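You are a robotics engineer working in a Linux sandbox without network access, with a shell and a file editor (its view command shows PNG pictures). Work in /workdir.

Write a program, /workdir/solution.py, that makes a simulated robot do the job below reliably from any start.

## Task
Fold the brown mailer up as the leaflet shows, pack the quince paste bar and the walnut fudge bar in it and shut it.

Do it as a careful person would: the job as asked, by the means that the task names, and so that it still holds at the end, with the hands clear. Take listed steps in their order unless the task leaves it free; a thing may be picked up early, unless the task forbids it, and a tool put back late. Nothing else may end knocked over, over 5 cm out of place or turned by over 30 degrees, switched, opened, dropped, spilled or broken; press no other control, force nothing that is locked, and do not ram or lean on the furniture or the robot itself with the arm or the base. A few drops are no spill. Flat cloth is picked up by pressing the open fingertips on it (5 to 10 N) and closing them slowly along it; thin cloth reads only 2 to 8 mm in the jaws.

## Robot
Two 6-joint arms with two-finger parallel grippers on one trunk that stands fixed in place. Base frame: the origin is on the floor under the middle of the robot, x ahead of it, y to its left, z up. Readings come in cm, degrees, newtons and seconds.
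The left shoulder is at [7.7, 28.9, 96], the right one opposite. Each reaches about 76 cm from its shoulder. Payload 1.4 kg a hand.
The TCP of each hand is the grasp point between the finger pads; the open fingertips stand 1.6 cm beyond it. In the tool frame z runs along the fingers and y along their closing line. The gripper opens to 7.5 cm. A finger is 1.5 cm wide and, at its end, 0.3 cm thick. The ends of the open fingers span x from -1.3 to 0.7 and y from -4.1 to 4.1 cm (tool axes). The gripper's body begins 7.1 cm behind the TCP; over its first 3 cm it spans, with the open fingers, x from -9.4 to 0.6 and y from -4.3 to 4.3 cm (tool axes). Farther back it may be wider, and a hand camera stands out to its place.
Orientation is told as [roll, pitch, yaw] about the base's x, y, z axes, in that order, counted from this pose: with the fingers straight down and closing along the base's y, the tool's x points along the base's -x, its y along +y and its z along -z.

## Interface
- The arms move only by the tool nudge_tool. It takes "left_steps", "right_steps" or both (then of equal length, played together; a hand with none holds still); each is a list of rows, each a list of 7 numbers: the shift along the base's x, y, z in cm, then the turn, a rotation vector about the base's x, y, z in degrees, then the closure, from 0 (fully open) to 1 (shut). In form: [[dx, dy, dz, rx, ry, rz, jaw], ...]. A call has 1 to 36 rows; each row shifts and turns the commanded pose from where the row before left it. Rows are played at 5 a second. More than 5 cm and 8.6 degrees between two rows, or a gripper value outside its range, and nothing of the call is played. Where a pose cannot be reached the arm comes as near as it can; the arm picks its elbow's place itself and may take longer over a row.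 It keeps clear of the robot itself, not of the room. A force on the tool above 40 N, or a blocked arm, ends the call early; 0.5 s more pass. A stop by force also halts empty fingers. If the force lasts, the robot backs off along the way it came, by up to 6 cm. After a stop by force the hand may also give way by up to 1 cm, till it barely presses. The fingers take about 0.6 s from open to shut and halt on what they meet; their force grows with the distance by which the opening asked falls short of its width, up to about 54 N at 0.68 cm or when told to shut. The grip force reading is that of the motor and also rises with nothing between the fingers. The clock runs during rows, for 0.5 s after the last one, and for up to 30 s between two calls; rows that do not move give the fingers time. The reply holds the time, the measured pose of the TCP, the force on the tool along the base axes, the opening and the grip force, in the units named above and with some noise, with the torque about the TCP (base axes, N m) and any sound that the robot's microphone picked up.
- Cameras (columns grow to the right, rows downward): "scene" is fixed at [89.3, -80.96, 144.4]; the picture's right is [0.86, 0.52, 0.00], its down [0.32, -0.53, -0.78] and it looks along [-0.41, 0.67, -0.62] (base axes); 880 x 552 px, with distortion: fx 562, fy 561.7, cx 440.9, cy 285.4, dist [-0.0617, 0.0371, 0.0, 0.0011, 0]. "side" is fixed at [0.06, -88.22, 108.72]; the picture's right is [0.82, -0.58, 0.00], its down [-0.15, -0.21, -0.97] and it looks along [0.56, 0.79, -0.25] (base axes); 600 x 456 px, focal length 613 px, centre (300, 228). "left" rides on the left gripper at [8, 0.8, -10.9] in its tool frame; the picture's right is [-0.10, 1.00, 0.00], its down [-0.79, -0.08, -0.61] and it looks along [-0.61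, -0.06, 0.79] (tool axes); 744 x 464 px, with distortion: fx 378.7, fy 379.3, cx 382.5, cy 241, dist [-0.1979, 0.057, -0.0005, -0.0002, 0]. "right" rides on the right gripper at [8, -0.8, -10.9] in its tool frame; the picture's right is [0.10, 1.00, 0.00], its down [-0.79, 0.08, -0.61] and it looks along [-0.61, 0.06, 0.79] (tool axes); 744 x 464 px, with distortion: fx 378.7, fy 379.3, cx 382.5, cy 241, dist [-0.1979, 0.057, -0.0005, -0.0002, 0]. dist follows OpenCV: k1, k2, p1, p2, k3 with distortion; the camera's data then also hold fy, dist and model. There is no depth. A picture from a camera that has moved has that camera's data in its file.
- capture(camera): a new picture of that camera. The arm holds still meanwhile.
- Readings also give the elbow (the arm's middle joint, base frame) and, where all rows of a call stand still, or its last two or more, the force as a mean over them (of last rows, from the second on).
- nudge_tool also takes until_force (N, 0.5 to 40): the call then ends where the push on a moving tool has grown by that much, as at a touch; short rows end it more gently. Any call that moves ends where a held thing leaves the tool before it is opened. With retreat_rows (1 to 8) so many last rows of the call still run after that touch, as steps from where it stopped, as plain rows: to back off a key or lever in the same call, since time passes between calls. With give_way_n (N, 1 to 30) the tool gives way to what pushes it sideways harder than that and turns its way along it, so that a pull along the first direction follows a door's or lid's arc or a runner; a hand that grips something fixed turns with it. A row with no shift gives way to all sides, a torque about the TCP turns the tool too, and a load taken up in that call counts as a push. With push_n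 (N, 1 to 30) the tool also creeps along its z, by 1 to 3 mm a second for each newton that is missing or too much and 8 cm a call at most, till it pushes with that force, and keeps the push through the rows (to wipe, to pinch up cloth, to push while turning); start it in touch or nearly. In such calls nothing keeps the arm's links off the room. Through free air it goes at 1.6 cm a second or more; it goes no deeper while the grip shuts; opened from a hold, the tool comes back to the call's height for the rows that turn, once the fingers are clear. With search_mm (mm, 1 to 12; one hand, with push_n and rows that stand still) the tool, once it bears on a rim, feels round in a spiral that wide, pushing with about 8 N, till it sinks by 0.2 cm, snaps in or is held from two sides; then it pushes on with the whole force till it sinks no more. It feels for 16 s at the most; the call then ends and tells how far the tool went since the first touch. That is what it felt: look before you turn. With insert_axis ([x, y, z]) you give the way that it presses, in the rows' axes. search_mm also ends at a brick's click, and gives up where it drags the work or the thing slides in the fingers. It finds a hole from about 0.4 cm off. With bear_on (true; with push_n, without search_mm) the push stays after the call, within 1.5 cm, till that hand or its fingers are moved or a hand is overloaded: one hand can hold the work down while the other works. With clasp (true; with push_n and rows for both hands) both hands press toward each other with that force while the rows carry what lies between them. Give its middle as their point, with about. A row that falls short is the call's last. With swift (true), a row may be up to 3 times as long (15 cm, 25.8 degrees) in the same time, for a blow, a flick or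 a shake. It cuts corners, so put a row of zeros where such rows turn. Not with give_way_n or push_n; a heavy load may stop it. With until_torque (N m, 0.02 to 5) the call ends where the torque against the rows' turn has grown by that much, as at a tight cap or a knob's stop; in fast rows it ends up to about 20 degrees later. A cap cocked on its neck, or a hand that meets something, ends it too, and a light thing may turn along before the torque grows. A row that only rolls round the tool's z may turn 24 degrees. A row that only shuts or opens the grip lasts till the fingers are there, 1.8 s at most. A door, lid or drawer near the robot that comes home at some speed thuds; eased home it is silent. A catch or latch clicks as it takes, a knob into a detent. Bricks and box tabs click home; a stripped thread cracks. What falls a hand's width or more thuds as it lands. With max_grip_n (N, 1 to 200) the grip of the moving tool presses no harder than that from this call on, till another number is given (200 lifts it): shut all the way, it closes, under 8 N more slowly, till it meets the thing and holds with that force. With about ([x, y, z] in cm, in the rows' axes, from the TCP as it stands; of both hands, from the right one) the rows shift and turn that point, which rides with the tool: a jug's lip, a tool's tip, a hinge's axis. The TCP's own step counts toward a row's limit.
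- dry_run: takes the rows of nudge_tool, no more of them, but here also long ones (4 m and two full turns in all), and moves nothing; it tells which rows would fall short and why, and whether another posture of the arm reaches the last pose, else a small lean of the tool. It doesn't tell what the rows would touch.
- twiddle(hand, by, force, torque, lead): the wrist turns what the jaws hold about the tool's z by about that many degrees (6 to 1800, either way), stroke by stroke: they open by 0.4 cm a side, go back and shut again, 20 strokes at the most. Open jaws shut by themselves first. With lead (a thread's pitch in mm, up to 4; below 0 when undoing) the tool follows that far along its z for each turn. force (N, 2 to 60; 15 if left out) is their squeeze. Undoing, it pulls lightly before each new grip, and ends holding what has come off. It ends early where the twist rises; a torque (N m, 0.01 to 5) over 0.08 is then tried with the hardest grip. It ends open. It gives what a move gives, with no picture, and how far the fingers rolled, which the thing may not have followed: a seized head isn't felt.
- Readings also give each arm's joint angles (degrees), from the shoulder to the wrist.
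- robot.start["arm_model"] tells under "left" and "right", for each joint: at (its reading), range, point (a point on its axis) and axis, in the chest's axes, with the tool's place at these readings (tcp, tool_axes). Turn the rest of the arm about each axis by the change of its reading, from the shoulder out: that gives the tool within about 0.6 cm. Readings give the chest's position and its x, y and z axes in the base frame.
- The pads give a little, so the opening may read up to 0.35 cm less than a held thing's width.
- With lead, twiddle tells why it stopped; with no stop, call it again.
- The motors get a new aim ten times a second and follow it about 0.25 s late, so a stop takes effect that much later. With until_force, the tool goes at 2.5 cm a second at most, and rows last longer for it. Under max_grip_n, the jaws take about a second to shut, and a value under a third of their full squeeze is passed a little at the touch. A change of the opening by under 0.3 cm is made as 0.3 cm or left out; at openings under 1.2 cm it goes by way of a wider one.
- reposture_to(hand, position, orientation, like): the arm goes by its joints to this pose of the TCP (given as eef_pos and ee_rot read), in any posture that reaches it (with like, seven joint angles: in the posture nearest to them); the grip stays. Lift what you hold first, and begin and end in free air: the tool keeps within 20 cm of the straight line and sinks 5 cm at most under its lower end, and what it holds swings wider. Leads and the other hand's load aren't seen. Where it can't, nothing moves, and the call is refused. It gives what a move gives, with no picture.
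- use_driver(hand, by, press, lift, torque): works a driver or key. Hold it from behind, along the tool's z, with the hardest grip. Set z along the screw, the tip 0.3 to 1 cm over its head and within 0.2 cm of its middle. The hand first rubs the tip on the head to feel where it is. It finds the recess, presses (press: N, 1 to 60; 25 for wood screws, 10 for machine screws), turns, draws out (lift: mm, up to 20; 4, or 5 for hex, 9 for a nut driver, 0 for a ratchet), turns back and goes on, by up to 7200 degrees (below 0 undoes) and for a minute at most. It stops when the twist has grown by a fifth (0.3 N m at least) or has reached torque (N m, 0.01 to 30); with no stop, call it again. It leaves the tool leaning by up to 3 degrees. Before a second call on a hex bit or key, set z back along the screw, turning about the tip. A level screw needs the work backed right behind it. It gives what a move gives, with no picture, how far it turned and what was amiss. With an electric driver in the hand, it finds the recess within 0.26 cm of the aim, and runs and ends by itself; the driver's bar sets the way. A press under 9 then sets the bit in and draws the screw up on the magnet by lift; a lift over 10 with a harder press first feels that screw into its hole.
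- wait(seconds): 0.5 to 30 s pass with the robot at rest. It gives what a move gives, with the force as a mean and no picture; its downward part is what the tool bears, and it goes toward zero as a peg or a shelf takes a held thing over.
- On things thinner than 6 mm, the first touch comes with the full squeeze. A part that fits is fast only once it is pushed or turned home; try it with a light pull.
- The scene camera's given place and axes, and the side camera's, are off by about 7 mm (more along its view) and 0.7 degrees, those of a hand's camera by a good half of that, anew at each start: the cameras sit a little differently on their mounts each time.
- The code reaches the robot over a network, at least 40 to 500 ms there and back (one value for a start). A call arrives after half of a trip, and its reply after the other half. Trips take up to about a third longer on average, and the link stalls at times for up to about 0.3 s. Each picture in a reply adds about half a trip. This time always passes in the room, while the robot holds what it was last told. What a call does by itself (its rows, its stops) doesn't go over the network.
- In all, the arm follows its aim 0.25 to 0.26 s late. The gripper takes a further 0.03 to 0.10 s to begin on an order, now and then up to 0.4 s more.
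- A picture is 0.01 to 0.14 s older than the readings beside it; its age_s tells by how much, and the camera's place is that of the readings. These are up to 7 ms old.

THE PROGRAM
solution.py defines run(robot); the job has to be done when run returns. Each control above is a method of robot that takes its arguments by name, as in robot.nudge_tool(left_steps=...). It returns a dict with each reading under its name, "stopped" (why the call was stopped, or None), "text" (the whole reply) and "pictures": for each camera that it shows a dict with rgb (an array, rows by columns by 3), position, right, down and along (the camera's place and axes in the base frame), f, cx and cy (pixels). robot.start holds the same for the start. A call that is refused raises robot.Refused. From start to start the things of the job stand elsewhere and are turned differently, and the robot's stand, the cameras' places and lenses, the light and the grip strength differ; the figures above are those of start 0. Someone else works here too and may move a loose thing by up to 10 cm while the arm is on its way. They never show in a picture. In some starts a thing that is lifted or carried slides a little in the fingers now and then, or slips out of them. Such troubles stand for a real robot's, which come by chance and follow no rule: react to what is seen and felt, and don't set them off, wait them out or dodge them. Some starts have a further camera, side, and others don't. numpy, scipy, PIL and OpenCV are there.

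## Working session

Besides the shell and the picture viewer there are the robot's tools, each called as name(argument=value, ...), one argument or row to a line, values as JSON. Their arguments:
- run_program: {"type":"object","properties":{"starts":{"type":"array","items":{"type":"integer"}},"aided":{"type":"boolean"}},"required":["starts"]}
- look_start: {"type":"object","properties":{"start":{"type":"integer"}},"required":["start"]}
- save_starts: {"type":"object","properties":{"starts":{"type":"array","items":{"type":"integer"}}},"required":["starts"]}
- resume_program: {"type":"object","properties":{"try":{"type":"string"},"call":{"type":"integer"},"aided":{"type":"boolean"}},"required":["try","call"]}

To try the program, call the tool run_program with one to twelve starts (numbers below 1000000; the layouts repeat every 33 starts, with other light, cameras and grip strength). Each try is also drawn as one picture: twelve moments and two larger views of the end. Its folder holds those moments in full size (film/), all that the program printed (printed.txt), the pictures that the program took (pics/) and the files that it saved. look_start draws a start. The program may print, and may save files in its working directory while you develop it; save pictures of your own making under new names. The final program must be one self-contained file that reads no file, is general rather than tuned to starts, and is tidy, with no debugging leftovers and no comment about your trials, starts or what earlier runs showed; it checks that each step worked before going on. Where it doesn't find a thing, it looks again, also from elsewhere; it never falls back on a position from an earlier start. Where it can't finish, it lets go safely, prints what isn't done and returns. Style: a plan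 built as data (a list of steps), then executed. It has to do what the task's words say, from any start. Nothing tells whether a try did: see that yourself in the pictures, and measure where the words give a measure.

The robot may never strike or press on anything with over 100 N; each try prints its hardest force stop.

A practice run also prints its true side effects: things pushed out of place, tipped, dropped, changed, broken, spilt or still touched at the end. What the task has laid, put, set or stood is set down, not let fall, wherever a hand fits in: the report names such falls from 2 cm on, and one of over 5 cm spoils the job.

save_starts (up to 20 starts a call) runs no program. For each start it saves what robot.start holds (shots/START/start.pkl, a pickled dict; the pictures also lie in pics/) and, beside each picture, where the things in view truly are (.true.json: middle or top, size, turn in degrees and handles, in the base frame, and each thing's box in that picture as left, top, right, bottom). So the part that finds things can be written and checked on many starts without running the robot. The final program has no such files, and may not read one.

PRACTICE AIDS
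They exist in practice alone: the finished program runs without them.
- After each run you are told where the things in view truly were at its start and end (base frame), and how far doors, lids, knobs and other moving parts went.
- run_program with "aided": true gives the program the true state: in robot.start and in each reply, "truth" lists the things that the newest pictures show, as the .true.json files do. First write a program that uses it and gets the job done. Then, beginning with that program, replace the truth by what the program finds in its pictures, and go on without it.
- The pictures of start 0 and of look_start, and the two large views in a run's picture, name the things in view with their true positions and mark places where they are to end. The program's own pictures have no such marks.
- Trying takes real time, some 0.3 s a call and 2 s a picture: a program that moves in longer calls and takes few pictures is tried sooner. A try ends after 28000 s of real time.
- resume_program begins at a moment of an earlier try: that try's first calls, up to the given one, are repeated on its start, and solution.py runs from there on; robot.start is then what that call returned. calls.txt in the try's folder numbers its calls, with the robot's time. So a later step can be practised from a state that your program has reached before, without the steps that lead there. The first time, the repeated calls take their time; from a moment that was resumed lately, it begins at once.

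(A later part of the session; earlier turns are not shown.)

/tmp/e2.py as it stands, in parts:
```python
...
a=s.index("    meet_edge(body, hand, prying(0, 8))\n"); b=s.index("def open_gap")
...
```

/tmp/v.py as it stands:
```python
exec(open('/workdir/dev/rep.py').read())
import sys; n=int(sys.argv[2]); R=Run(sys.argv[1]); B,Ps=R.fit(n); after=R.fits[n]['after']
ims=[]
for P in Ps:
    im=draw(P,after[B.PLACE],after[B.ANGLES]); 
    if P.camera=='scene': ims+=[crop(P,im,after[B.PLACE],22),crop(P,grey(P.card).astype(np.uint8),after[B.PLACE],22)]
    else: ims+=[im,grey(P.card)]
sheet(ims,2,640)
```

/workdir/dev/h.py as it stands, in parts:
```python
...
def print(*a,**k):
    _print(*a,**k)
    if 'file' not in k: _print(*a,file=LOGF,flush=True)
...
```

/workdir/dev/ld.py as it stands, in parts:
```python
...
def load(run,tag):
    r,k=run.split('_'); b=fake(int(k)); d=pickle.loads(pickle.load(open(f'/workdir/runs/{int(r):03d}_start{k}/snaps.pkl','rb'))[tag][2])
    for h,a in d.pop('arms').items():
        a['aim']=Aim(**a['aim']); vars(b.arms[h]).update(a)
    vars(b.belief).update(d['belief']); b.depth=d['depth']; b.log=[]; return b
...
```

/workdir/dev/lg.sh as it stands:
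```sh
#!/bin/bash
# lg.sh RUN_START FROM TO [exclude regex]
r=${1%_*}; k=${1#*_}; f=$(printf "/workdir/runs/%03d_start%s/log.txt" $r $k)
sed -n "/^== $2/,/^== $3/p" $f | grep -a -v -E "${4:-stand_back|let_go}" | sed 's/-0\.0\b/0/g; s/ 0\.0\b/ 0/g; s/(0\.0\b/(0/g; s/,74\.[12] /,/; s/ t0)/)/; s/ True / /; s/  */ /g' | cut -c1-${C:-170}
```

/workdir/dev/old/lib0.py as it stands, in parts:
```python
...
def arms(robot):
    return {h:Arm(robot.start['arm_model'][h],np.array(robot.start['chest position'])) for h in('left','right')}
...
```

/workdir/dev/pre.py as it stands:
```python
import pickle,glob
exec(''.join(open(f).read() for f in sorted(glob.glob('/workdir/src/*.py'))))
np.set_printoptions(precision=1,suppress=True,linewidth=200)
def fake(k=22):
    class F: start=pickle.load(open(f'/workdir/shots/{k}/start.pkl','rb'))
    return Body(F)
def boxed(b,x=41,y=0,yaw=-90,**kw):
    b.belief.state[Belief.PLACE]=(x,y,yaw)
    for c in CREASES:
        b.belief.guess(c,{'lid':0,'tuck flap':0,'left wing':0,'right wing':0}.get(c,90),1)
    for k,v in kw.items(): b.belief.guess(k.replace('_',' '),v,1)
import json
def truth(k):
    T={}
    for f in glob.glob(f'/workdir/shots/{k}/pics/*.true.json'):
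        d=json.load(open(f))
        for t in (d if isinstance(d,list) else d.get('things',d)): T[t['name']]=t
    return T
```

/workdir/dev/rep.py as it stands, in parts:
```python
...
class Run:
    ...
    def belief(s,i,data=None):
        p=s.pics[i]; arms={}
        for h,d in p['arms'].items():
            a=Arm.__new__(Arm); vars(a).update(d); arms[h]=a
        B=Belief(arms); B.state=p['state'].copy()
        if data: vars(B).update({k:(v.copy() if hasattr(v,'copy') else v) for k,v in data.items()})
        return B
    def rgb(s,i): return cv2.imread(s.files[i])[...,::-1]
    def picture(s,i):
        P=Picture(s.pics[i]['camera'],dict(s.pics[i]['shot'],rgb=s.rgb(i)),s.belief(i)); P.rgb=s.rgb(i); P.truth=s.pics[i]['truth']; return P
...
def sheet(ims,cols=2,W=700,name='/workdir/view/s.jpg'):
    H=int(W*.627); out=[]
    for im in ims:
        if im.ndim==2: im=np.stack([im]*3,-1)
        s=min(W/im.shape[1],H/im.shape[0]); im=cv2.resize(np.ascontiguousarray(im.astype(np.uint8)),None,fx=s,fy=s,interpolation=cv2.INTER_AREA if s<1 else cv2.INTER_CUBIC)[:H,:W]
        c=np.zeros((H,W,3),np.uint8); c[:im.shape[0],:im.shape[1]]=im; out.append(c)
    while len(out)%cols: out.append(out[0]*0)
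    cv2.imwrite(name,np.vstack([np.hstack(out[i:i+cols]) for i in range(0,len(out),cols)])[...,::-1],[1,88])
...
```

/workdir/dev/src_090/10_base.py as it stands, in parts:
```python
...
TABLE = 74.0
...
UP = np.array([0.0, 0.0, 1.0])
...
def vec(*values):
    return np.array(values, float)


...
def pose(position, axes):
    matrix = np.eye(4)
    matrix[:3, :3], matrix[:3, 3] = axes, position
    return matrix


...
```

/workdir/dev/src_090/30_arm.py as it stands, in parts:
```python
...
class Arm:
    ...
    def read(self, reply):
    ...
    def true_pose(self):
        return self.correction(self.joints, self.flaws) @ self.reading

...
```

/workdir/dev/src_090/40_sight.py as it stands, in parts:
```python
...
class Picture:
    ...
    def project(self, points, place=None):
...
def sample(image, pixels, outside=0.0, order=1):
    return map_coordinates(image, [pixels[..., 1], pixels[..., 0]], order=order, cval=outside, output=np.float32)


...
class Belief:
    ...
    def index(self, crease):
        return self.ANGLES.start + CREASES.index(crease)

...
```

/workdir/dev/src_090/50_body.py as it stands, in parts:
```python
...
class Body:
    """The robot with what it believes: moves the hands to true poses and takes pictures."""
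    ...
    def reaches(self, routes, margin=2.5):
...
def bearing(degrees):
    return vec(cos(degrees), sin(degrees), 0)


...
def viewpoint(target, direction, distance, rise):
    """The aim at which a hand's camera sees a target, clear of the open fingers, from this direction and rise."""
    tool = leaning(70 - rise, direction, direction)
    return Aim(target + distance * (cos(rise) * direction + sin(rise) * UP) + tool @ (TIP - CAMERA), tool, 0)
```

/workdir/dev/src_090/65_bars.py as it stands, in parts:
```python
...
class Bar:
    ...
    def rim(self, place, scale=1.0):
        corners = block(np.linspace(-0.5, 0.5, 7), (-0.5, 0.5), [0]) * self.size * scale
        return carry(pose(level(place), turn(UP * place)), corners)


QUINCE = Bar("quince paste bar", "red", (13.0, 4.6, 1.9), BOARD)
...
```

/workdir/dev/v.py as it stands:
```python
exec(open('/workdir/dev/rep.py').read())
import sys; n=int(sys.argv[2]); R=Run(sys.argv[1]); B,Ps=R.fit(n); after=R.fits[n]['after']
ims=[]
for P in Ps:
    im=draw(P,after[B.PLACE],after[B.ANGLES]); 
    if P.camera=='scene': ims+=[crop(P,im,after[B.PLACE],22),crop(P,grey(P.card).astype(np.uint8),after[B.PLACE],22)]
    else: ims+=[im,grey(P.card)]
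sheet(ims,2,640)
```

View /workdir/view/s.jpg

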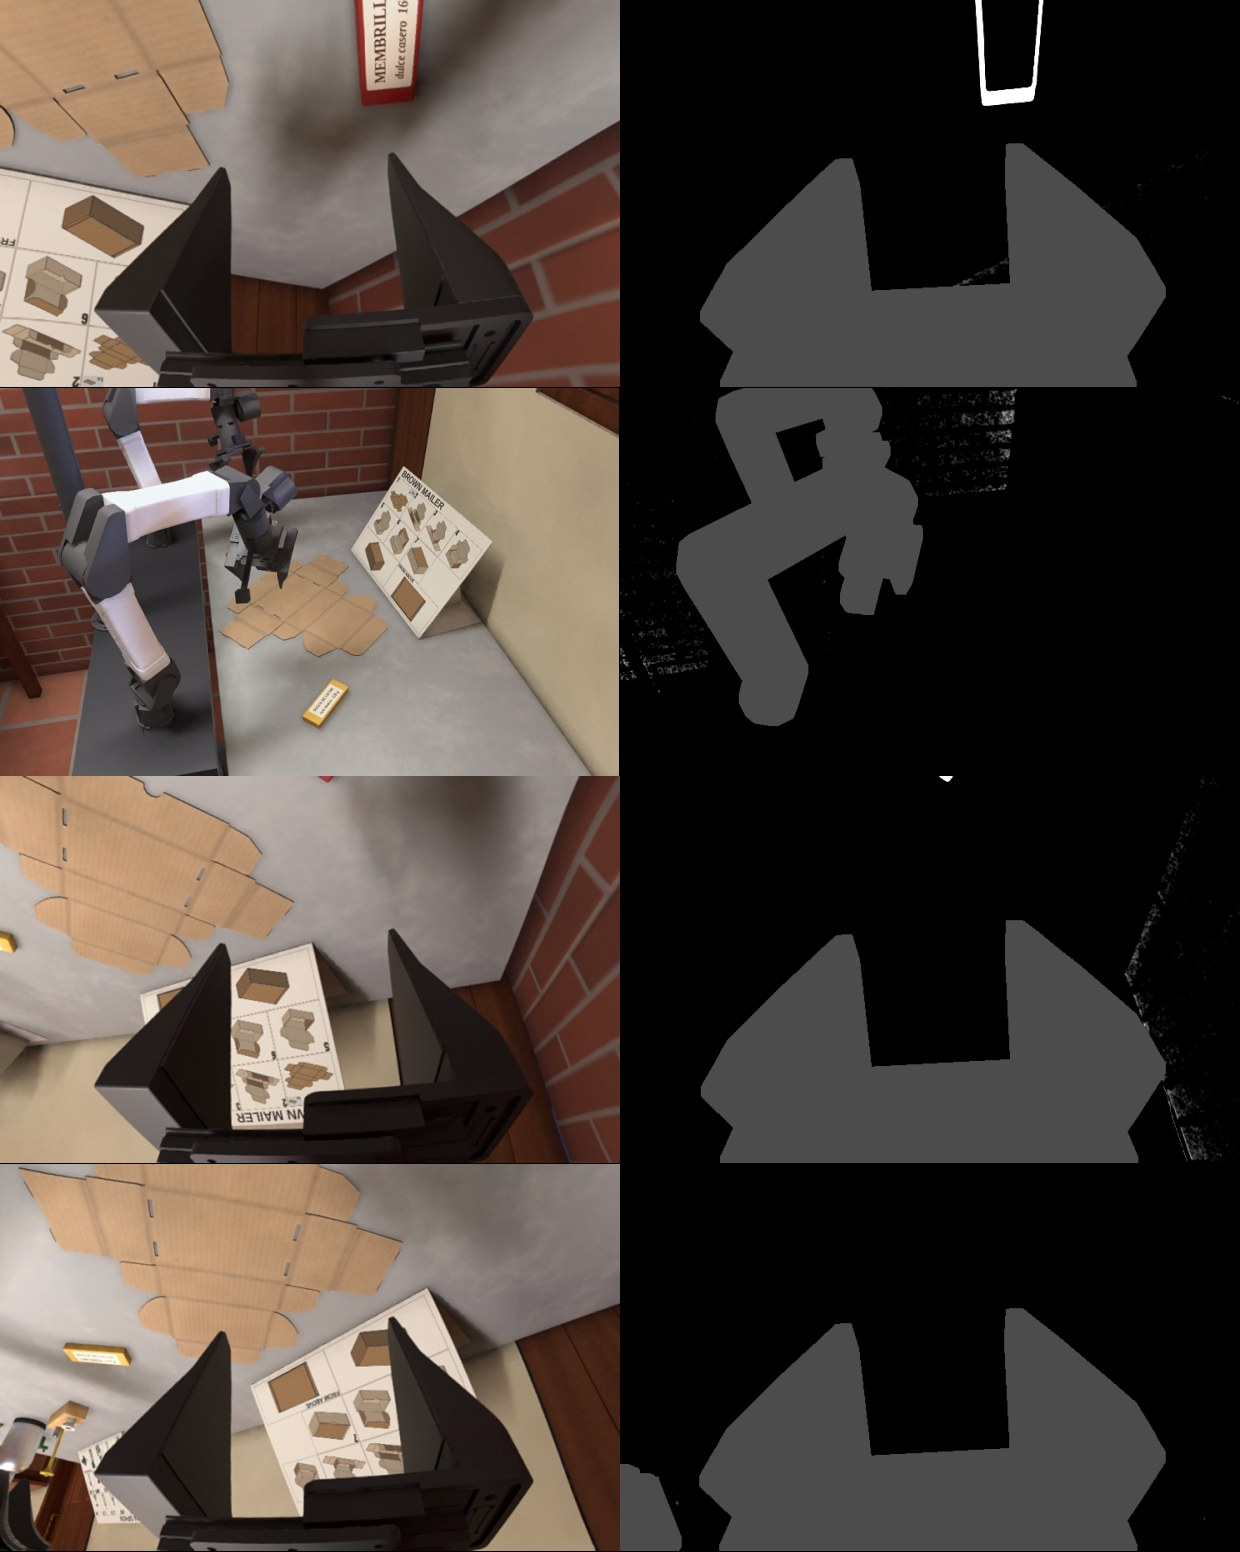

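```bash
cd /workdir; cat > /tmp/cov.py <<'E'
exec(open('/workdir/dev/rep.py').read())
R=Run('90_150')
P=R.picture(25); B=R.belief(25); arm=B.arms['left']
mount=np.linalg.inv(arm.true_pose())@P.place
hid=P.hidden
xs=np.arange(24,68,3.); ys=np.arange(0,58,3.)
body=Body.__new__(Body); body.arms=B.arms
def cover(aim):
    place=aim.pose()@mount
    out=np.zeros((len(xs),len(ys)))
    for i,x in enumerate(xs):
        for j,y in enumerate(ys):
            ok=[]
            for yaw in (0,45,90,135):
                pts=QUINCE.rim(vec(x,y,yaw))+75*UP
                ok.append(not sample(hid,P.project(pts,place),1).any() and np.linalg.norm(place[:3,3]-(x,y,75))<62)
            out[i,j]=np.mean(ok)
    return out
def show(views):
    tot=np.zeros((len(xs),len(ys)))
    for x,y,side,d,rise in views:
        aim=viewpoint(vec(x,y,TABLE),bearing(side),d,rise)
        print((x,y,side,d,rise),'reach',body.reaches({'left':[aim]}),np.round(aim.point))
        tot+=cover(aim)
    print('    '+' '.join('%2d'%y for y in ys))
    for x,r in zip(xs,tot): print('%2d: '%x+' '.join(' .' if v==0 else (' -' if v<1 else '%2d'%v) for v in r))
show([(50,36,170,44,50),(50,20,150,44,50),(50,46,185,44,50)])
show([(50,36,170,44,50)])
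show([(32,38,180,40,75)])
show([(34,30,120,42,65)])
show([(50,36,170,44,50),(32,38,180,40,75),(50,20,150,44,50),(34,22,150,40,70),(50,46,185,44,50)])
E
python3 /tmp/cov.py
```

```text
(50, 36, 170, 44, 50) reach True [34. 39. 99.]
(50, 20, 150, 44, 50) reach True [36. 28. 99.]
(50, 46, 185, 44, 50) reach True [34. 45. 99.]
     0  3  6  9 12 15 18 21 24 27 30 33 36 39 42 45 48 51 54 57
24:  -  .  .  .  .  .  .  .  .  .  .  .  .  .  .  .  .  .  .  .
27:  1  1  -  -  .  .  .  .  .  .  .  .  .  .  .  .  .  .  .  .
30:  1  1  1  -  -  .  .  .  .  .  .  .  .  .  .  .  .  .  .  .
33:  1  1  1  1  -  -  .  .  .  .  .  .  .  .  .  .  .  .  .  .
36:  1  1  2  2  2  1  -  -  -  .  .  .  .  .  .  .  .  .  .  .
39:  2  2  2  2  2  2  1  1  1  -  -  -  -  -  -  -  -  -  -  -
42:  2  2  2  2  2  3  3  3  2  2  2  2  1  1  -  -  -  -  -  -
45:  1  1  2  2  3  3  3  3  3  2  2  2  2  2  2  1  1  1  1  1
48:  1  1  1  2  3  3  3  3  3  3  2  2  2  2  2  2  2  2  2  2
51:  1  1  2  3  2  2  2  2  3  3  3  3  2  2  2  2  2  2  2  2
54:  1  2  2  2  2  2  2  2  2  2  3  2  3  3  2  2  2  2  1  1
57:  .  -  1  2  2  2  2  1  2  2  2  2  3  3  2  1  1  1  1  1
60:  -  -  1  2  2  2  1  -  1  1  1  2  2  2  2  2  2  -  1  1
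63:  -  1  1  1  2  2  -  -  -  1  1  2  2  2  2  2  2  1  -  1
66:  .  1  1  1  1  -  -  .  1  1  1  1  2  2  2  2  2  1  -  -
(50, 36, 170, 44, 50) reach True [34. 39. 99.]
     0  3  6  9 12 15 18 21 24 27 30 33 36 39 42 45 48 51 54 57
24:  .  .  .  .  .  .  .  .  .  .  .  .  .  .  .  .  .  .  .  .
27:  .  .  .  .  .  .  .  .  .  .  .  .  .  .  .  .  .  .  .  .
30:  .  .  .  .  .  .  .  .  .  .  .  .  .  .  .  .  .  .  .  .
33:  .  .  -  -  -  -  .  .  .  .  .  .  .  .  .  .  .  .  .  .
36:  -  -  1  1  1  1  -  -  -  .  .  .  .  .  .  .  .  .  .  .
39:  1  1  1  1  1  1  1  1  1  -  -  -  .  .  .  .  .  .  .  .
42:  1  1  1  1  1  1  1  1  1  1  1  1  -  -  -  -  .  .  .  .
45:  1  1  1  1  1  1  1  1  1  1  1  1  1  1  1  -  -  -  -  -
48:  1  1  1  1  1  1  1  1  1  1  1  1  1  1  1  1  1  1  1  1
51:  1  1  1  1  -  -  -  -  1  1  1  1  1  1  1  1  1  1  1  1
54:  1  1  -  -  .  .  .  -  -  1  1  1  1  1  1  1  1  1  1  1
57:  .  -  .  .  .  .  .  .  -  1  1  1  1  1  -  -  -  1  1  1
60:  .  .  .  .  .  .  .  .  -  1  1  1  1  -  .  .  .  -  1  1
63:  .  .  .  .  .  .  .  .  -  1  1  1  1  -  .  .  .  .  -  1
66:  .  .  .  .  .  .  .  .  1  1  1  1  1  -  .  .  .  .  -  -
(32, 38, 180, 40, 75) reach False [29. 38. 99.]
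     0  3  6  9 12 15 18 21 24 27 30 33 36 39 42 45 48 51 54 57
24:  -  -  1  1  1  1  -  -  -  -  -  -  -  -  -  -  -  -  -  -
27:  -  1  1  1  1  1  1  1  1  1  1  1  -  -  -  -  -  -  -  -
30:  1  1  1  1  1  1  1  1  1  1  1  1  1  1  1  1  1  1  1  1
33:  1  1  1  1  1  1  1  -  -  -  1  1  1  1  1  -  1  -  1  1
36:  1  1  1  1  1  -  -  .  .  -  -  1  1  1  -  -  -  -  -  1
39:  1  1  1  1  -  -  .  .  .  .  -  1  1  1  -  .  .  .  -  -
42:  1  1  -  -  .  .  .  .  .  .  -  1  1  1  -  .  .  .  .  -
45:  1  -  -  .  .  .  .  .  .  .  -  1  1  1  -  .  .  .  .  .
48:  -  .  .  .  .  .  .  .  .  .  -  1  1  1  -  .  .  .  .  .
51:  .  .  .  .  .  .  .  .  .  .  -  1  1  1  -  .  .  .  .  .
54:  .  .  .  .  .  .  .  .  .  .  -  1  1  1  -  .  .  .  .  .
57:  .  .  .  .  .  .  .  .  .  .  -  1  1  1  -  .  .  .  .  .
60:  .  .  .  .  .  .  .  .  .  .  .  -  -  -  .  .  .  .  .  .
63:  .  .  .  .  .  .  .  .  .  .  .  .  .  .  .  .  .  .  .  .
66:  .  .  .  .  .  .  .  .  .  .  .  .  .  .  .  .  .  .  .  .
(34, 30, 120, 42, 65) reach True [ 30.  38. 100.]
     0  3  6  9 12 15 18 21 24 27 30 33 36 39 42 45 48 51 54 57
24:  .  .  .  .  .  .  .  -  1  1  1  -  .  .  .  .  .  .  .  .
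27:  .  .  .  .  .  .  .  -  1  1  1  -  .  .  .  .  .  .  .  .
30:  .  .  .  .  .  .  -  -  1  1  1  1  -  .  .  .  .  .  .  .
33:  .  .  .  .  .  -  -  1  1  1  1  1  -  .  .  .  .  .  .  .
36:  .  .  -  -  -  1  1  1  1  1  1  1  1  -  .  .  .  .  .  .
39:  -  -  1  1  1  1  1  1  1  1  -  1  1  -  .  .  .  .  .  .
42:  1  1  1  1  1  1  1  -  -  -  -  1  1  1  -  .  .  .  .  .
45:  1  1  1  1  1  1  -  -  .  .  .  -  1  1  -  .  .  .  .  .
48:  .  1  1  1  -  -  .  .  .  .  .  -  1  1  1  -  .  .  .  .
51:  .  1  1  -  -  .  .  .  .  .  .  -  1  1  1  -  -  .  .  .
54:  .  .  -  .  .  .  .  .  .  .  .  -  1  1  1  1  -  .  .  .
57:  .  .  .  .  .  .  .  .  .  .  .  -  1  1  1  1  1  .  .  .
60:  .  .  .  .  .  .  .  .  .  .  .  -  1  1  1  1  1  .  .  .
63:  .  .  .  .  .  .  .  .  .  .  -  1  1  1  1  1  -  .  .  .
66:  .  .  .  .  .  .  .  .  .  .  -  1  1  1  1  1  -  .  .  .
(50, 36, 170, 44, 50) reach True [34. 39. 99.]
(32, 38, 180, 40, 75) reach False [29. 38. 99.]
(50, 20, 150, 44, 50) reach True [36. 28. 99.]
(34, 22, 150, 40, 70) reach True [29. 25. 99.]
(50, 46, 185, 44, 50) reach True [34. 45. 99.]
     0  3  6  9 12 15 18 21 24 27 30 33 36 39 42 45 48 51 54 57
24:  1  1  2  2  2  2  -  -  -  -  -  -  -  -  -  -  -  -  -  -
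27:  1  2  1  1  2  2  2  1  1  1  1  1  -  -  -  -  -  -  -  -
30:  2  2  2  1  1  2  2  2  2  1  1  1  1  1  1  1  1  1  1  1
33:  2  2  2  2  2  2  2  1  1  1  1  1  1  1  1  -  1  -  1  1
36:  2  2  3  3  3  3  2  1  1  1  1  2  1  1  -  -  -  -  -  1
39:  3  3  3  3  3  3  2  2  1  1  1  2  2  1  1  -  -  -  -  -
42:  3  3  2  2  3  4  4  3  2  2  2  3  3  3  1  1  -  -  -  -
45:  2  2  2  3  4  4  3  3  3  2  2  3  4  4  3  2  2  1  1  1
48:  1  1  2  3  4  4  3  3  3  3  2  3  3  4  3  3  3  2  2  2
51:  1  1  3  4  3  3  2  2  3  3  3  4  4  4  3  3  3  2  2  2
54:  1  3  3  3  3  2  2  2  2  2  3  3  4  5  3  3  3  2  1  1
57:  -  1  2  3  2  2  2  1  2  2  2  3  4  4  3  2  2  1  1  1
60:  -  -  1  2  2  2  1  -  1  1  1  2  2  3  3  3  3  1  1  1
63:  -  1  1  1  2  2  -  -  -  1  1  2  2  2  3  3  3  1  -  1
66:  .  1  1  1  1  -  -  .  1  1  1  1  2  2  3  3  3  1  -  -
```

```bash
cd /workdir; sed -i '/^show(/d' /tmp/cov.py; cat >> /tmp/cov.py <<'E'
def cover(aim):
    place=aim.pose()@mount
    out=np.zeros((len(xs),len(ys),4),bool)
    for k,yaw in enumerate((0,45,90,135)):
        rim=QUINCE.rim(vec(0,0,yaw))
        g=np.stack(np.meshgrid(xs,ys,[75.],indexing='ij'),-1)
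        pts=g+rim
        out[...,k]=~sample(hid,P.project(pts,place),1).any(-1)&(np.linalg.norm(g[:,:,0]-place[:3,3],axis=-1)<58)
    return out
C={}
for x,y,side,(d,rise) in product((26,30,34,38,42,46,50),(20,30,40,48),(120,150,170,190,210,240),((44,50),(44,60),(44,70))):
    aim=viewpoint(vec(x,y,TABLE),bearing(side),d,rise)
    if body.reaches({'left':[aim]},margin=6) and aim.point[1]>22 and aim.point[1]<48: C[x,y,side,d,rise]=cover(aim)
print(len(C))
W=np.ones((len(xs),len(ys),1)); W[xs>62]=.2; W[xs<26]=.3; W[:,ys>52]=.3; W[:,ys<8]=.3
keys=list(C); A=np.array([C[k] for k in keys])
import random
best=None
for n in (3,4):
  best=None
  for t in range(30):
    sel=random.sample(range(len(keys)),n)
    for it in range(4):
        for s in range(n):
            rest=A[[q for i,q in enumerate(sel) if i!=s]].any(0)
            sc=((A|rest)*W).sum((1,2,3)); sel[s]=int(sc.argmax())
    if best is None or sc.max()>best[0]: best=(sc.max(),list(sel))
  print(n,best[0]/(W.sum()*4),[keys[i] for i in best[1]])
  tot=A[best[1]].sum(0).min(-1)
  print('    '+' '.join('%2d'%y for y in ys))
  for x,r in zip(xs,tot): print('%2d: '%x+' '.join(' .' if v==0 else '%2d'%v for v in r))
E
python3 /tmp/cov.py
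```

```text
79
3 0.916431924882629 [(38, 30, 210, 44, 60), (42, 30, 150, 44, 50), (50, 40, 210, 44, 50)]
     0  3  6  9 12 15 18 21 24 27 30 33 36 39 42 45 48 51 54 57
24:  1  1  1  1  1  1  1  .  .  .  .  .  .  .  .  1  1  1  1  1
27:  1  1  1  1  1  1  1  1  .  .  .  .  .  1  1  1  1  1  1  1
30:  1  1  1  1  1  1  1  1  1  .  .  1  1  1  1  1  1  1  1  1
33:  1  1  1  1  1  1  1  1  1  2  1  1  1  1  .  1  .  1  1  1
36:  .  .  .  .  .  1  1  2  2  2  2  2  1  1  .  .  .  .  1  1
39:  .  .  .  .  1  1  1  2  2  2  2  2  1  1  .  .  1  1  1  1
42:  .  1  1  1  1  1  2  2  2  2  2  2  2  1  2  1  1  1  1  1
45:  1  1  1  1  1  1  1  2  2  2  2  2  3  2  2  2  1  1  1  1
48:  1  1  1  1  1  1  1  1  1  3  3  3  2  2  2  2  2  1  .  .
51:  1  1  1  1  1  1  2  2  2  2  2  2  2  2  2  2  1  1  1  1
54:  1  1  1  1  1  2  2  2  2  1  1  2  2  2  2  2  2  1  1  1
57:  1  1  1  2  1  1  2  2  2  1  1  2  2  2  2  2  1  1  1  1
60:  .  .  1  1  1  1  1  1  1  .  1  1  2  1  1  2  2  1  1  1
63:  .  .  1  1  1  1  1  1  .  .  .  .  .  1  1  2  2  1  1  1
66:  .  .  1  1  1  1  1  1  .  .  .  .  .  .  1  1  2  1  .  .
4 0.9672535211267604 [(38, 30, 210, 44, 60), (46, 30, 210, 44, 60), (38, 30, 150, 44, 60), (50, 30, 150, 44, 50)]
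     0  3  6  9 12 15 18 21 24 27 30 33 36 39 42 45 48 51 54 57
24:  1  1  1  1  1  1  1  1  .  .  .  .  .  .  .  1  1  1  1  1
27:  2  2  2  2  2  1  1  1  1  .  .  .  .  1  1  1  1  1  2  2
30:  2  2  1  1  1  2  1  1  1  1  .  1  1  1  1  1  2  2  2  2
33:  1  1  1  1  1  1  2  2  1  2  2  2  1  1  1  2  1  2  2  2
36:  1  1  1  1  1  1  2  3  3  2  2  2  2  2  1  1  1  1  1  1
39:  1  1  1  1  2  2  2  3  3  3  2  3  2  2  2  1  1  1  1  1
42:  1  2  2  2  2  2  2  3  3  4  4  3  3  1  1  1  .  .  1  1
45:  1  1  1  1  1  2  4  4  4  4  3  3  2  1  1  1  1  1  .  .
48:  1  1  1  2  2  3  3  3  3  3  3  3  3  1  .  1  1  1  1  1
51:  2  2  2  2  3  2  3  3  3  2  3  3  2  2  1  1  1  1  1  1
54:  2  2  2  2  1  2  1  3  2  2  2  3  3  2  2  2  2  1  1  1
57:  2  2  2  2  1  1  2  2  2  2  2  3  2  3  2  1  2  2  2  1
60:  1  1  2  1  1  1  1  1  1  1  1  2  2  1  1  1  2  2  2  2
63:  1  1  1  1  .  1  1  1  1  .  .  1  1  1  1  1  2  2  1  1
66:  1  1  1  1  .  .  1  1  1  .  .  1  1  1  .  1  1  1  1  1
```

```bash
cd /workdir; python3 - <<'E'
s=open('/tmp/cov.py').read()
s=s[:s.index('C={}')]
s+='''
W=np.ones((len(xs),len(ys),1)); W[xs>62]=.2; W[xs<26]=.3; W[:,ys>52]=.3; W[:,ys<8]=.3
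res=[]
for x1,x2,y,s1,s2,rise in product((35,37,39),(46,48,50),(27,30,34),(140,150,160),(200,210,220),(55,60,65)):
    aims=[viewpoint(vec(x,y,TABLE),bearing(side),44,rise) for x,side in product((x1,x2),(s1,s2))]
    A=np.array([cover(a) for a in aims])
    res.append(((A.any(0)*W).sum()/W.sum()/4,(x1,x2,y,s1,s2,rise),aims,A))
res.sort(key=lambda r:-r[0]); n=0
for sc,k,aims,A in res:
    if all(body.reaches({'left':[a]},margin=6) for a in aims):
        print(sc,k,[np.round(a.point) for a in aims]); n+=1
        if n==1:
            tot=A.sum(0).min(-1)
            print('    '+' '.join('%2d'%y for y in ys))
            for x,r in zip(xs,tot): print('%2d: '%x+' '.join(' .' if v==0 else '%2d'%v for v in r))
        if n>4: break
'''
open('/tmp/cov2.py','w').write(s)
E
python3 /tmp/cov2.py; python3 - <<'E'
import glob,json,numpy as np
seen={}
for f in glob.glob('/workdir/shots/*/pics/*scene*.true.json')+glob.glob('/workdir/shots/*/*scene*.true.json'):
    d=json.load(open(f)); k=int(f.split('/')[3])%33
    for t in (d if isinstance(d,list) else d.get('things',[])):
        if 'bar' in t.get('name','') and ('quince' in t['name'] or 'fudge' in t['name']): seen[k,t['name'][:3]]=np.round(t.get('centre',t.get('middle'))[:2])
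print(sorted((tuple(v) for v in seen.values())))
E
```

```text
0.9760563380281689 (39, 50, 30, 150, 220, 55) [array([ 27.,  37., 100.]), array([ 28.,  21., 100.]), array([ 38.,  37., 100.]), array([ 39.,  21., 100.])]
     0  3  6  9 12 15 18 21 24 27 30 33 36 39 42 45 48 51 54 57
24:  1  1  1  1  1  1  1  1  .  .  .  .  .  1  1  1  1  1  1  1
27:  2  2  2  2  2  1  1  1  1  .  .  .  1  1  1  1  1  2  2  1
30:  2  2  2  2  2  2  1  1  1  1  .  1  1  1  1  2  2  2  2  2
33:  1  1  1  1  1  1  2  1  1  1  2  1  1  1  1  1  1  1  1  1
36:  1  1  1  1  1  1  1  2  2  2  2  2  2  2  1  1  1  1  1  1
39:  1  1  1  1  1  1  2  3  3  2  2  2  3  2  1  1  1  1  1  1
42:  1  1  1  1  1  2  2  3  3  3  4  3  3  2  2  2  1  1  1  1
45:  .  .  .  1  1  2  3  3  3  4  4  4  2  2  1  1  1  1  .  .
48:  .  1  1  1  1  2  2  3  4  4  3  3  3  2  1  1  1  1  1  .
51:  1  1  1  1  1  2  4  3  4  3  3  3  3  2  2  1  1  1  1  1
54:  1  1  1  1  2  3  2  3  3  2  2  3  3  2  2  3  2  1  1  1
57:  1  1  2  2  2  1  2  3  2  2  2  2  2  3  1  2  2  2  1  1
60:  1  2  2  2  2  2  2  1  2  1  1  1  2  1  2  1  2  2  2  2
63:  1  2  2  2  2  2  1  1  1  1  1  1  1  1  1  2  2  2  2  1
66:  1  1  1  1  1  1  1  1  .  .  .  1  1  1  1  1  1  1  1  1
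0.9737089201877934 (37, 48, 30, 150, 210, 60) [array([ 27.,  36., 101.]), array([ 27.,  24., 101.]), array([ 38.,  36., 101.]), array([ 38.,  24., 101.])]
0.9730046948356808 (37, 48, 27, 150, 210, 60) [array([ 27.,  33., 101.]), array([ 27.,  21., 101.]), array([ 38.,  33., 101.]), array([ 38.,  21., 101.])]
0.9726525821596244 (39, 50, 27, 150, 220, 55) [array([ 27.,  34., 100.]), array([ 28.,  18., 100.]), array([ 38.,  34., 100.]), array([ 39.,  18., 100.])]
0.9658450704225352 (39, 50, 27, 150, 210, 55) [array([ 27.,  34., 100.]), array([ 27.,  20., 100.]), array([ 38.,  34., 100.]), array([ 38.,  20., 100.])]
[(np.float64(28.0), np.float64(-37.0)), (np.float64(31.0), np.float64(-32.0)), (np.float64(34.0), np.float64(22.0)), (np.float64(34.0), np.float64(28.0)), (np.float64(35.0), np.float64(20.0)), (np.float64(36.0), np.float64(19.0)), (np.float64(37.0), np.float64(-42.0)), (np.float64(37.0), np.float64(18.0)), (np.float64(38.0), np.float64(28.0)), (np.float64(38.0), np.float64(34.0)), (np.float64(38.0), np.float64(36.0)), (np.float64(39.0), np.float64(-17.0)), (np.float64(39.0), np.float64(33.0)), (np.float64(40.0), np.float64(-38.0)), (np.float64(40.0), np.float64(-33.0)), (np.float64(40.0), np.float64(-25.0)), (np.float64(40.0), np.float64(36.0)), (np.float64(41.0), np.float64(-46.0)), (np.float64(41.0), np.float64(28.0)), (np.float64(42.0), np.float64(-43.0)), (np.float64(42.0), np.float64(-42.0)), (np.float64(42.0), np.float64(-39.0)), (np.float64(42.0), np.float64(-31.0)), (np.float64(42.0), np.float64(17.0)), (np.float64(42.0), np.float64(19.0)), (np.float64(42.0), np.float64(22.0)), (np.float64(43.0), np.float64(-50.0)), (np.float64(43.0), np.float64(-37.0)), (np.float64(43.0), np.float64(36.0)), (np.float64(44.0), np.float64(-44.0)), (np.float64(44.0), np.float64(-36.0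)), (np.float64(44.0), np.float64(-32.0)), (np.float64(44.0), np.float64(21.0)), (np.float64(44.0), np.float64(30.0)), (np.float64(44.0), np.float64(34.0)), (np.float64(44.0), np.float64(40.0)), (np.float64(45.0), np.float64(-36.0)), (np.float64(45.0), np.float64(-30.0)), (np.float64(45.0), np.float64(21.0)), (np.float64(46.0), np.float64(-40.0)), (np.float64(46.0), np.float64(-36.0)), (np.float64(46.0), np.float64(26.0)), (np.float64(46.0), np.float64(34.0)), (np.float64(46.0), np.float64(38.0)), (np.float64(48.0), np.float64(-34.0)), (np.float64(48.0), np.float64(18.0)), (np.float64(48.0), np.float64(34.0)), (np.float64(48.0), np.float64(38.0)), (np.float64(49.0), np.float64(-30.0)), (np.float64(50.0), np.float64(-38.0)), (np.float64(50.0), np.float64(-37.0)), (np.float64(50.0), np.float64(-24.0)), (np.float64(50.0), np.float64(31.0)), (np.float64(51.0), np.float64(-36.0)), (np.float64(52.0), np.float64(-47.0)), (np.float64(54.0), np.float64(33.0)), (np.float64(55.0), np.float64(-56.0)), (np.float64(55.0), np.float64(19.0)), (np.float64(56.0), np.float64(47.0)), (np.float64(58.0), np.float64(-26.0)), (np.float64(58.0), np.float64(23.0)), (np.float64(59.0), np.float64(-49.0)), (np.float64(60.0), np.float64(-31.0)), (np.float64(60.0), np.float64(19.0)), (np.float64(63.0), np.float64(20.0)), (np.float64(66.0), np.float64(-21.0))]
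```

```bash
cd /workdir; C=210 dev/lg.sh 90_152 3.1 4.1 | head -80; grep -a -i -E "stop" runs/090_start152/calls.txt | head -5 | cut -c1-300
```

```text
== 3.1 lay the blank crosswise call 42 t55 M(44.4,-11.8,y-80) err(-0.2 -0.3 0.3) 
 43 slide_blank l(-11.5 13.2 8.5)e(0.4 0.4 1.3) r(16.0 -7.6 7.1) 
 look#9 46 slr 260/409 err(-0.2 -0.4 0.3) | 
 47 slide_blank l(-13.4 11.0 1.3)e(-1.4 -1.8 0.4)F(2 3 4) r(15.8 -7.7 0.7) 
 EXTRA 48 nudge_tool {'stopped in row 8 (left hand)': 'the force on the tool passed its limit at 40 N (the readings are from after the stop); the commanded pose is now the measured one'} stopped in row 8 (left 
 48 slide_blank l(-10.4 13.4 2.7) r(15.4 -7.9 0.3) M(44.5,-12.9,y-83)
lay the blank crosswise: the move was cut short (stopped in row 8 (left hand): the force on the tool passed its limit at 40 N (the readings are from after the stop); the commanded pose is now the measured one)
 look#10 60 slr 783/809 err(-0.2 -0.4 -0.4) | 
== 3.2 lay the blank crosswise call 60 t81 M(44.5,-11.9,y-81) err(-0.2 -0.4 -0.4) 
 61 slide_blank l(-11.6 12.8 7.8)e(0.3 0 0.4) r(16.0 -7.7 6.9) 
 look#11 64 slr 418/417 err(-0.2 -0.5 -0.3) | 
 65 slide_blank l(-11.9 12.8 1.3) r(15.8 -7.7 0.8) 
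 66 slide_blank l(-9.7 11.4 0.4)e(0.4 -0.7 0.1) r(14.1 -6.3 0.4)F(3 -3 4) M(44.0,-11.5,y-80)
 67 slide_blank l(-9.7 11.3 0.5)e(0.5 -0.8 0.2)F(-2 2 5) r(14.1 -6.0 0.5)F(1 -4 5) 
 68 slide_blank l(-10.7 9.2 0.5)e(2.1 -0.5 0.2) r(13.1 -0.6 0.7)e(-1.8 3.0 0.5) M(43.0,-12.1,y-73)
 69 slide_blank l(-12.4 6.9 0.4)e(2.5 -0.1 0.1) r(12.7 0.4 0.7)e(-1.9 1.4 0.5) M(42.2,-12.4,y-67)
 70 slide_blank l(-14.1 4.3 0.3)e(2.4 0.4 0.1) r(11.7 2.1 0.7)e(-2.2 0.4 0.4) M(41.8,-12.5,y-59)
 71 slide_blank l(-15.4 1.2 0.3)e(2.3 0.5 0.1) r(10.4 4.0 0.7)e(-2.3 -0.3 0.4)F(2 -3 5) M(41.5,-12.6,y-49)
 72 slide_blank l(-16.1 -2.1 0.2)e(2.1 0.4 0.1) r(8.7 5.8 0.7)e(-2.3 -1.0 0.4)F(2 -3 5) M(41.4,-12.8,y-39)
 73 slide_blank l(-16.4 -4.9 0.2)e(1.9 0.8 0) r(6.7 7.8 0.7)e(-1.9 -1.0 0.4)F(2 -2 6) M(41.9,-12.8,y-31)
 74 ease_off l(-17.4 -5.2 6.0) r(8.0 7.9 6.4) 
 look#12 78 slr 680/748 err(-0.2 -0.3 -0.2) | 
== 3.3 lay the blank crosswise call 78 t107 M(42.0,-12.8,y-30) err(-0.2 -0.3 -0.2) 
 79 slide_blank l(-0.2 30.3 7.2) r(-0.1 -13.6 6.9) 
 look#13 82 slr 330/334 err(-0.1 -0.3 -0.4) | 
 83 slide_blank l(-0.1 30.3 1.1) r(-0.2 -13.5 0.7) 
 84 slide_blank l(-0.4 28.3 0.2) r(-0.1 -11.3 0.2)F(-1 -5 2) M(42.2,-12.8,y-30)
 85 slide_blank l(-0.5 28.3 0.2) r(-0.2 -11.3 0.2)F(-3 -8 4) 
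 86 slide_blank l(-2.1 28.6 0.2)e(0.9 0 0)F(4 5 3) r(0.5 -10.9 0.2)F(-2 -5 3) M(42.5,-12.5,y-26)
 87 slide_blank l(-5.4 28.7 0.2)F(3 4 2) r(1.1 -10.4 0.1)F(-2 -8 5) M(42.2,-11.9,y-21)
 88 slide_blank l(-8.7 28.8 0.1)F(3 4 3) r(2.1 -9.2 0.2)F(-0 -6 3) M(42.5,-11.1,y-15)
 89 slide_blank l(-11.2 28.7 0.1)F(3 4 4) r(2.6 -8.3 0.1)F(-2 -7 5) M(42.5,-10.4,y-10)
 90 slide_blank l(-14.1 28.2 0.1) r(3.0 -7.4 0.2)F(-1 -6 5) M(42.3,-9.7,y-5)
 91 slide_blank l(-16.5 27.7 0.1)F(3 4 2) r(3.2 -6.5 0.2)F(-1 -7 5) M(42.1,-9.0,y-1)
 92 ease_off l(-16.9 28.6 6.0) r(3.6 -8.2 6.2) 
 look#14 96 slr 496/593 err(-0.2 -0.4 -0.2) | 
== 4.1 raise the front wall call 96 t131 M(42.0,-8.9,y0) err(-0.2 -0.4 -0.2) 
```

```bash
cd /workdir; python3 dev/v.py 90_152 9; cat > /tmp/a.py <<'E'
exec(open('/workdir/dev/rep.py').read())
R=Run('90_152')
ims=[]
for n in (9,11):
    print(R.fits[n]['pics'])
    for i in R.fits[n]['pics'][:2]: ims.append(R.rgb(i))
sheet(ims,2,700)
E
python3 /tmp/a.py; sed -n 42,50p runs/090_start152/calls.txt | cut -c1-250; grep -a -n "^ 4[2-8] " runs/090_start152/log.txt | cut -c1-400
```

```text
[24, 25, 26]
[30, 31, 32]
42 55.8 s capture
43 60.6 s nudge_tool
44 60.7 s capture
45 60.8 s capture
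46 61.0 s capture
47 62.6 s nudge_tool
48 65.0 s nudge_tool
49 66.4 s nudge_tool
50 67.8 s nudge_tool
```

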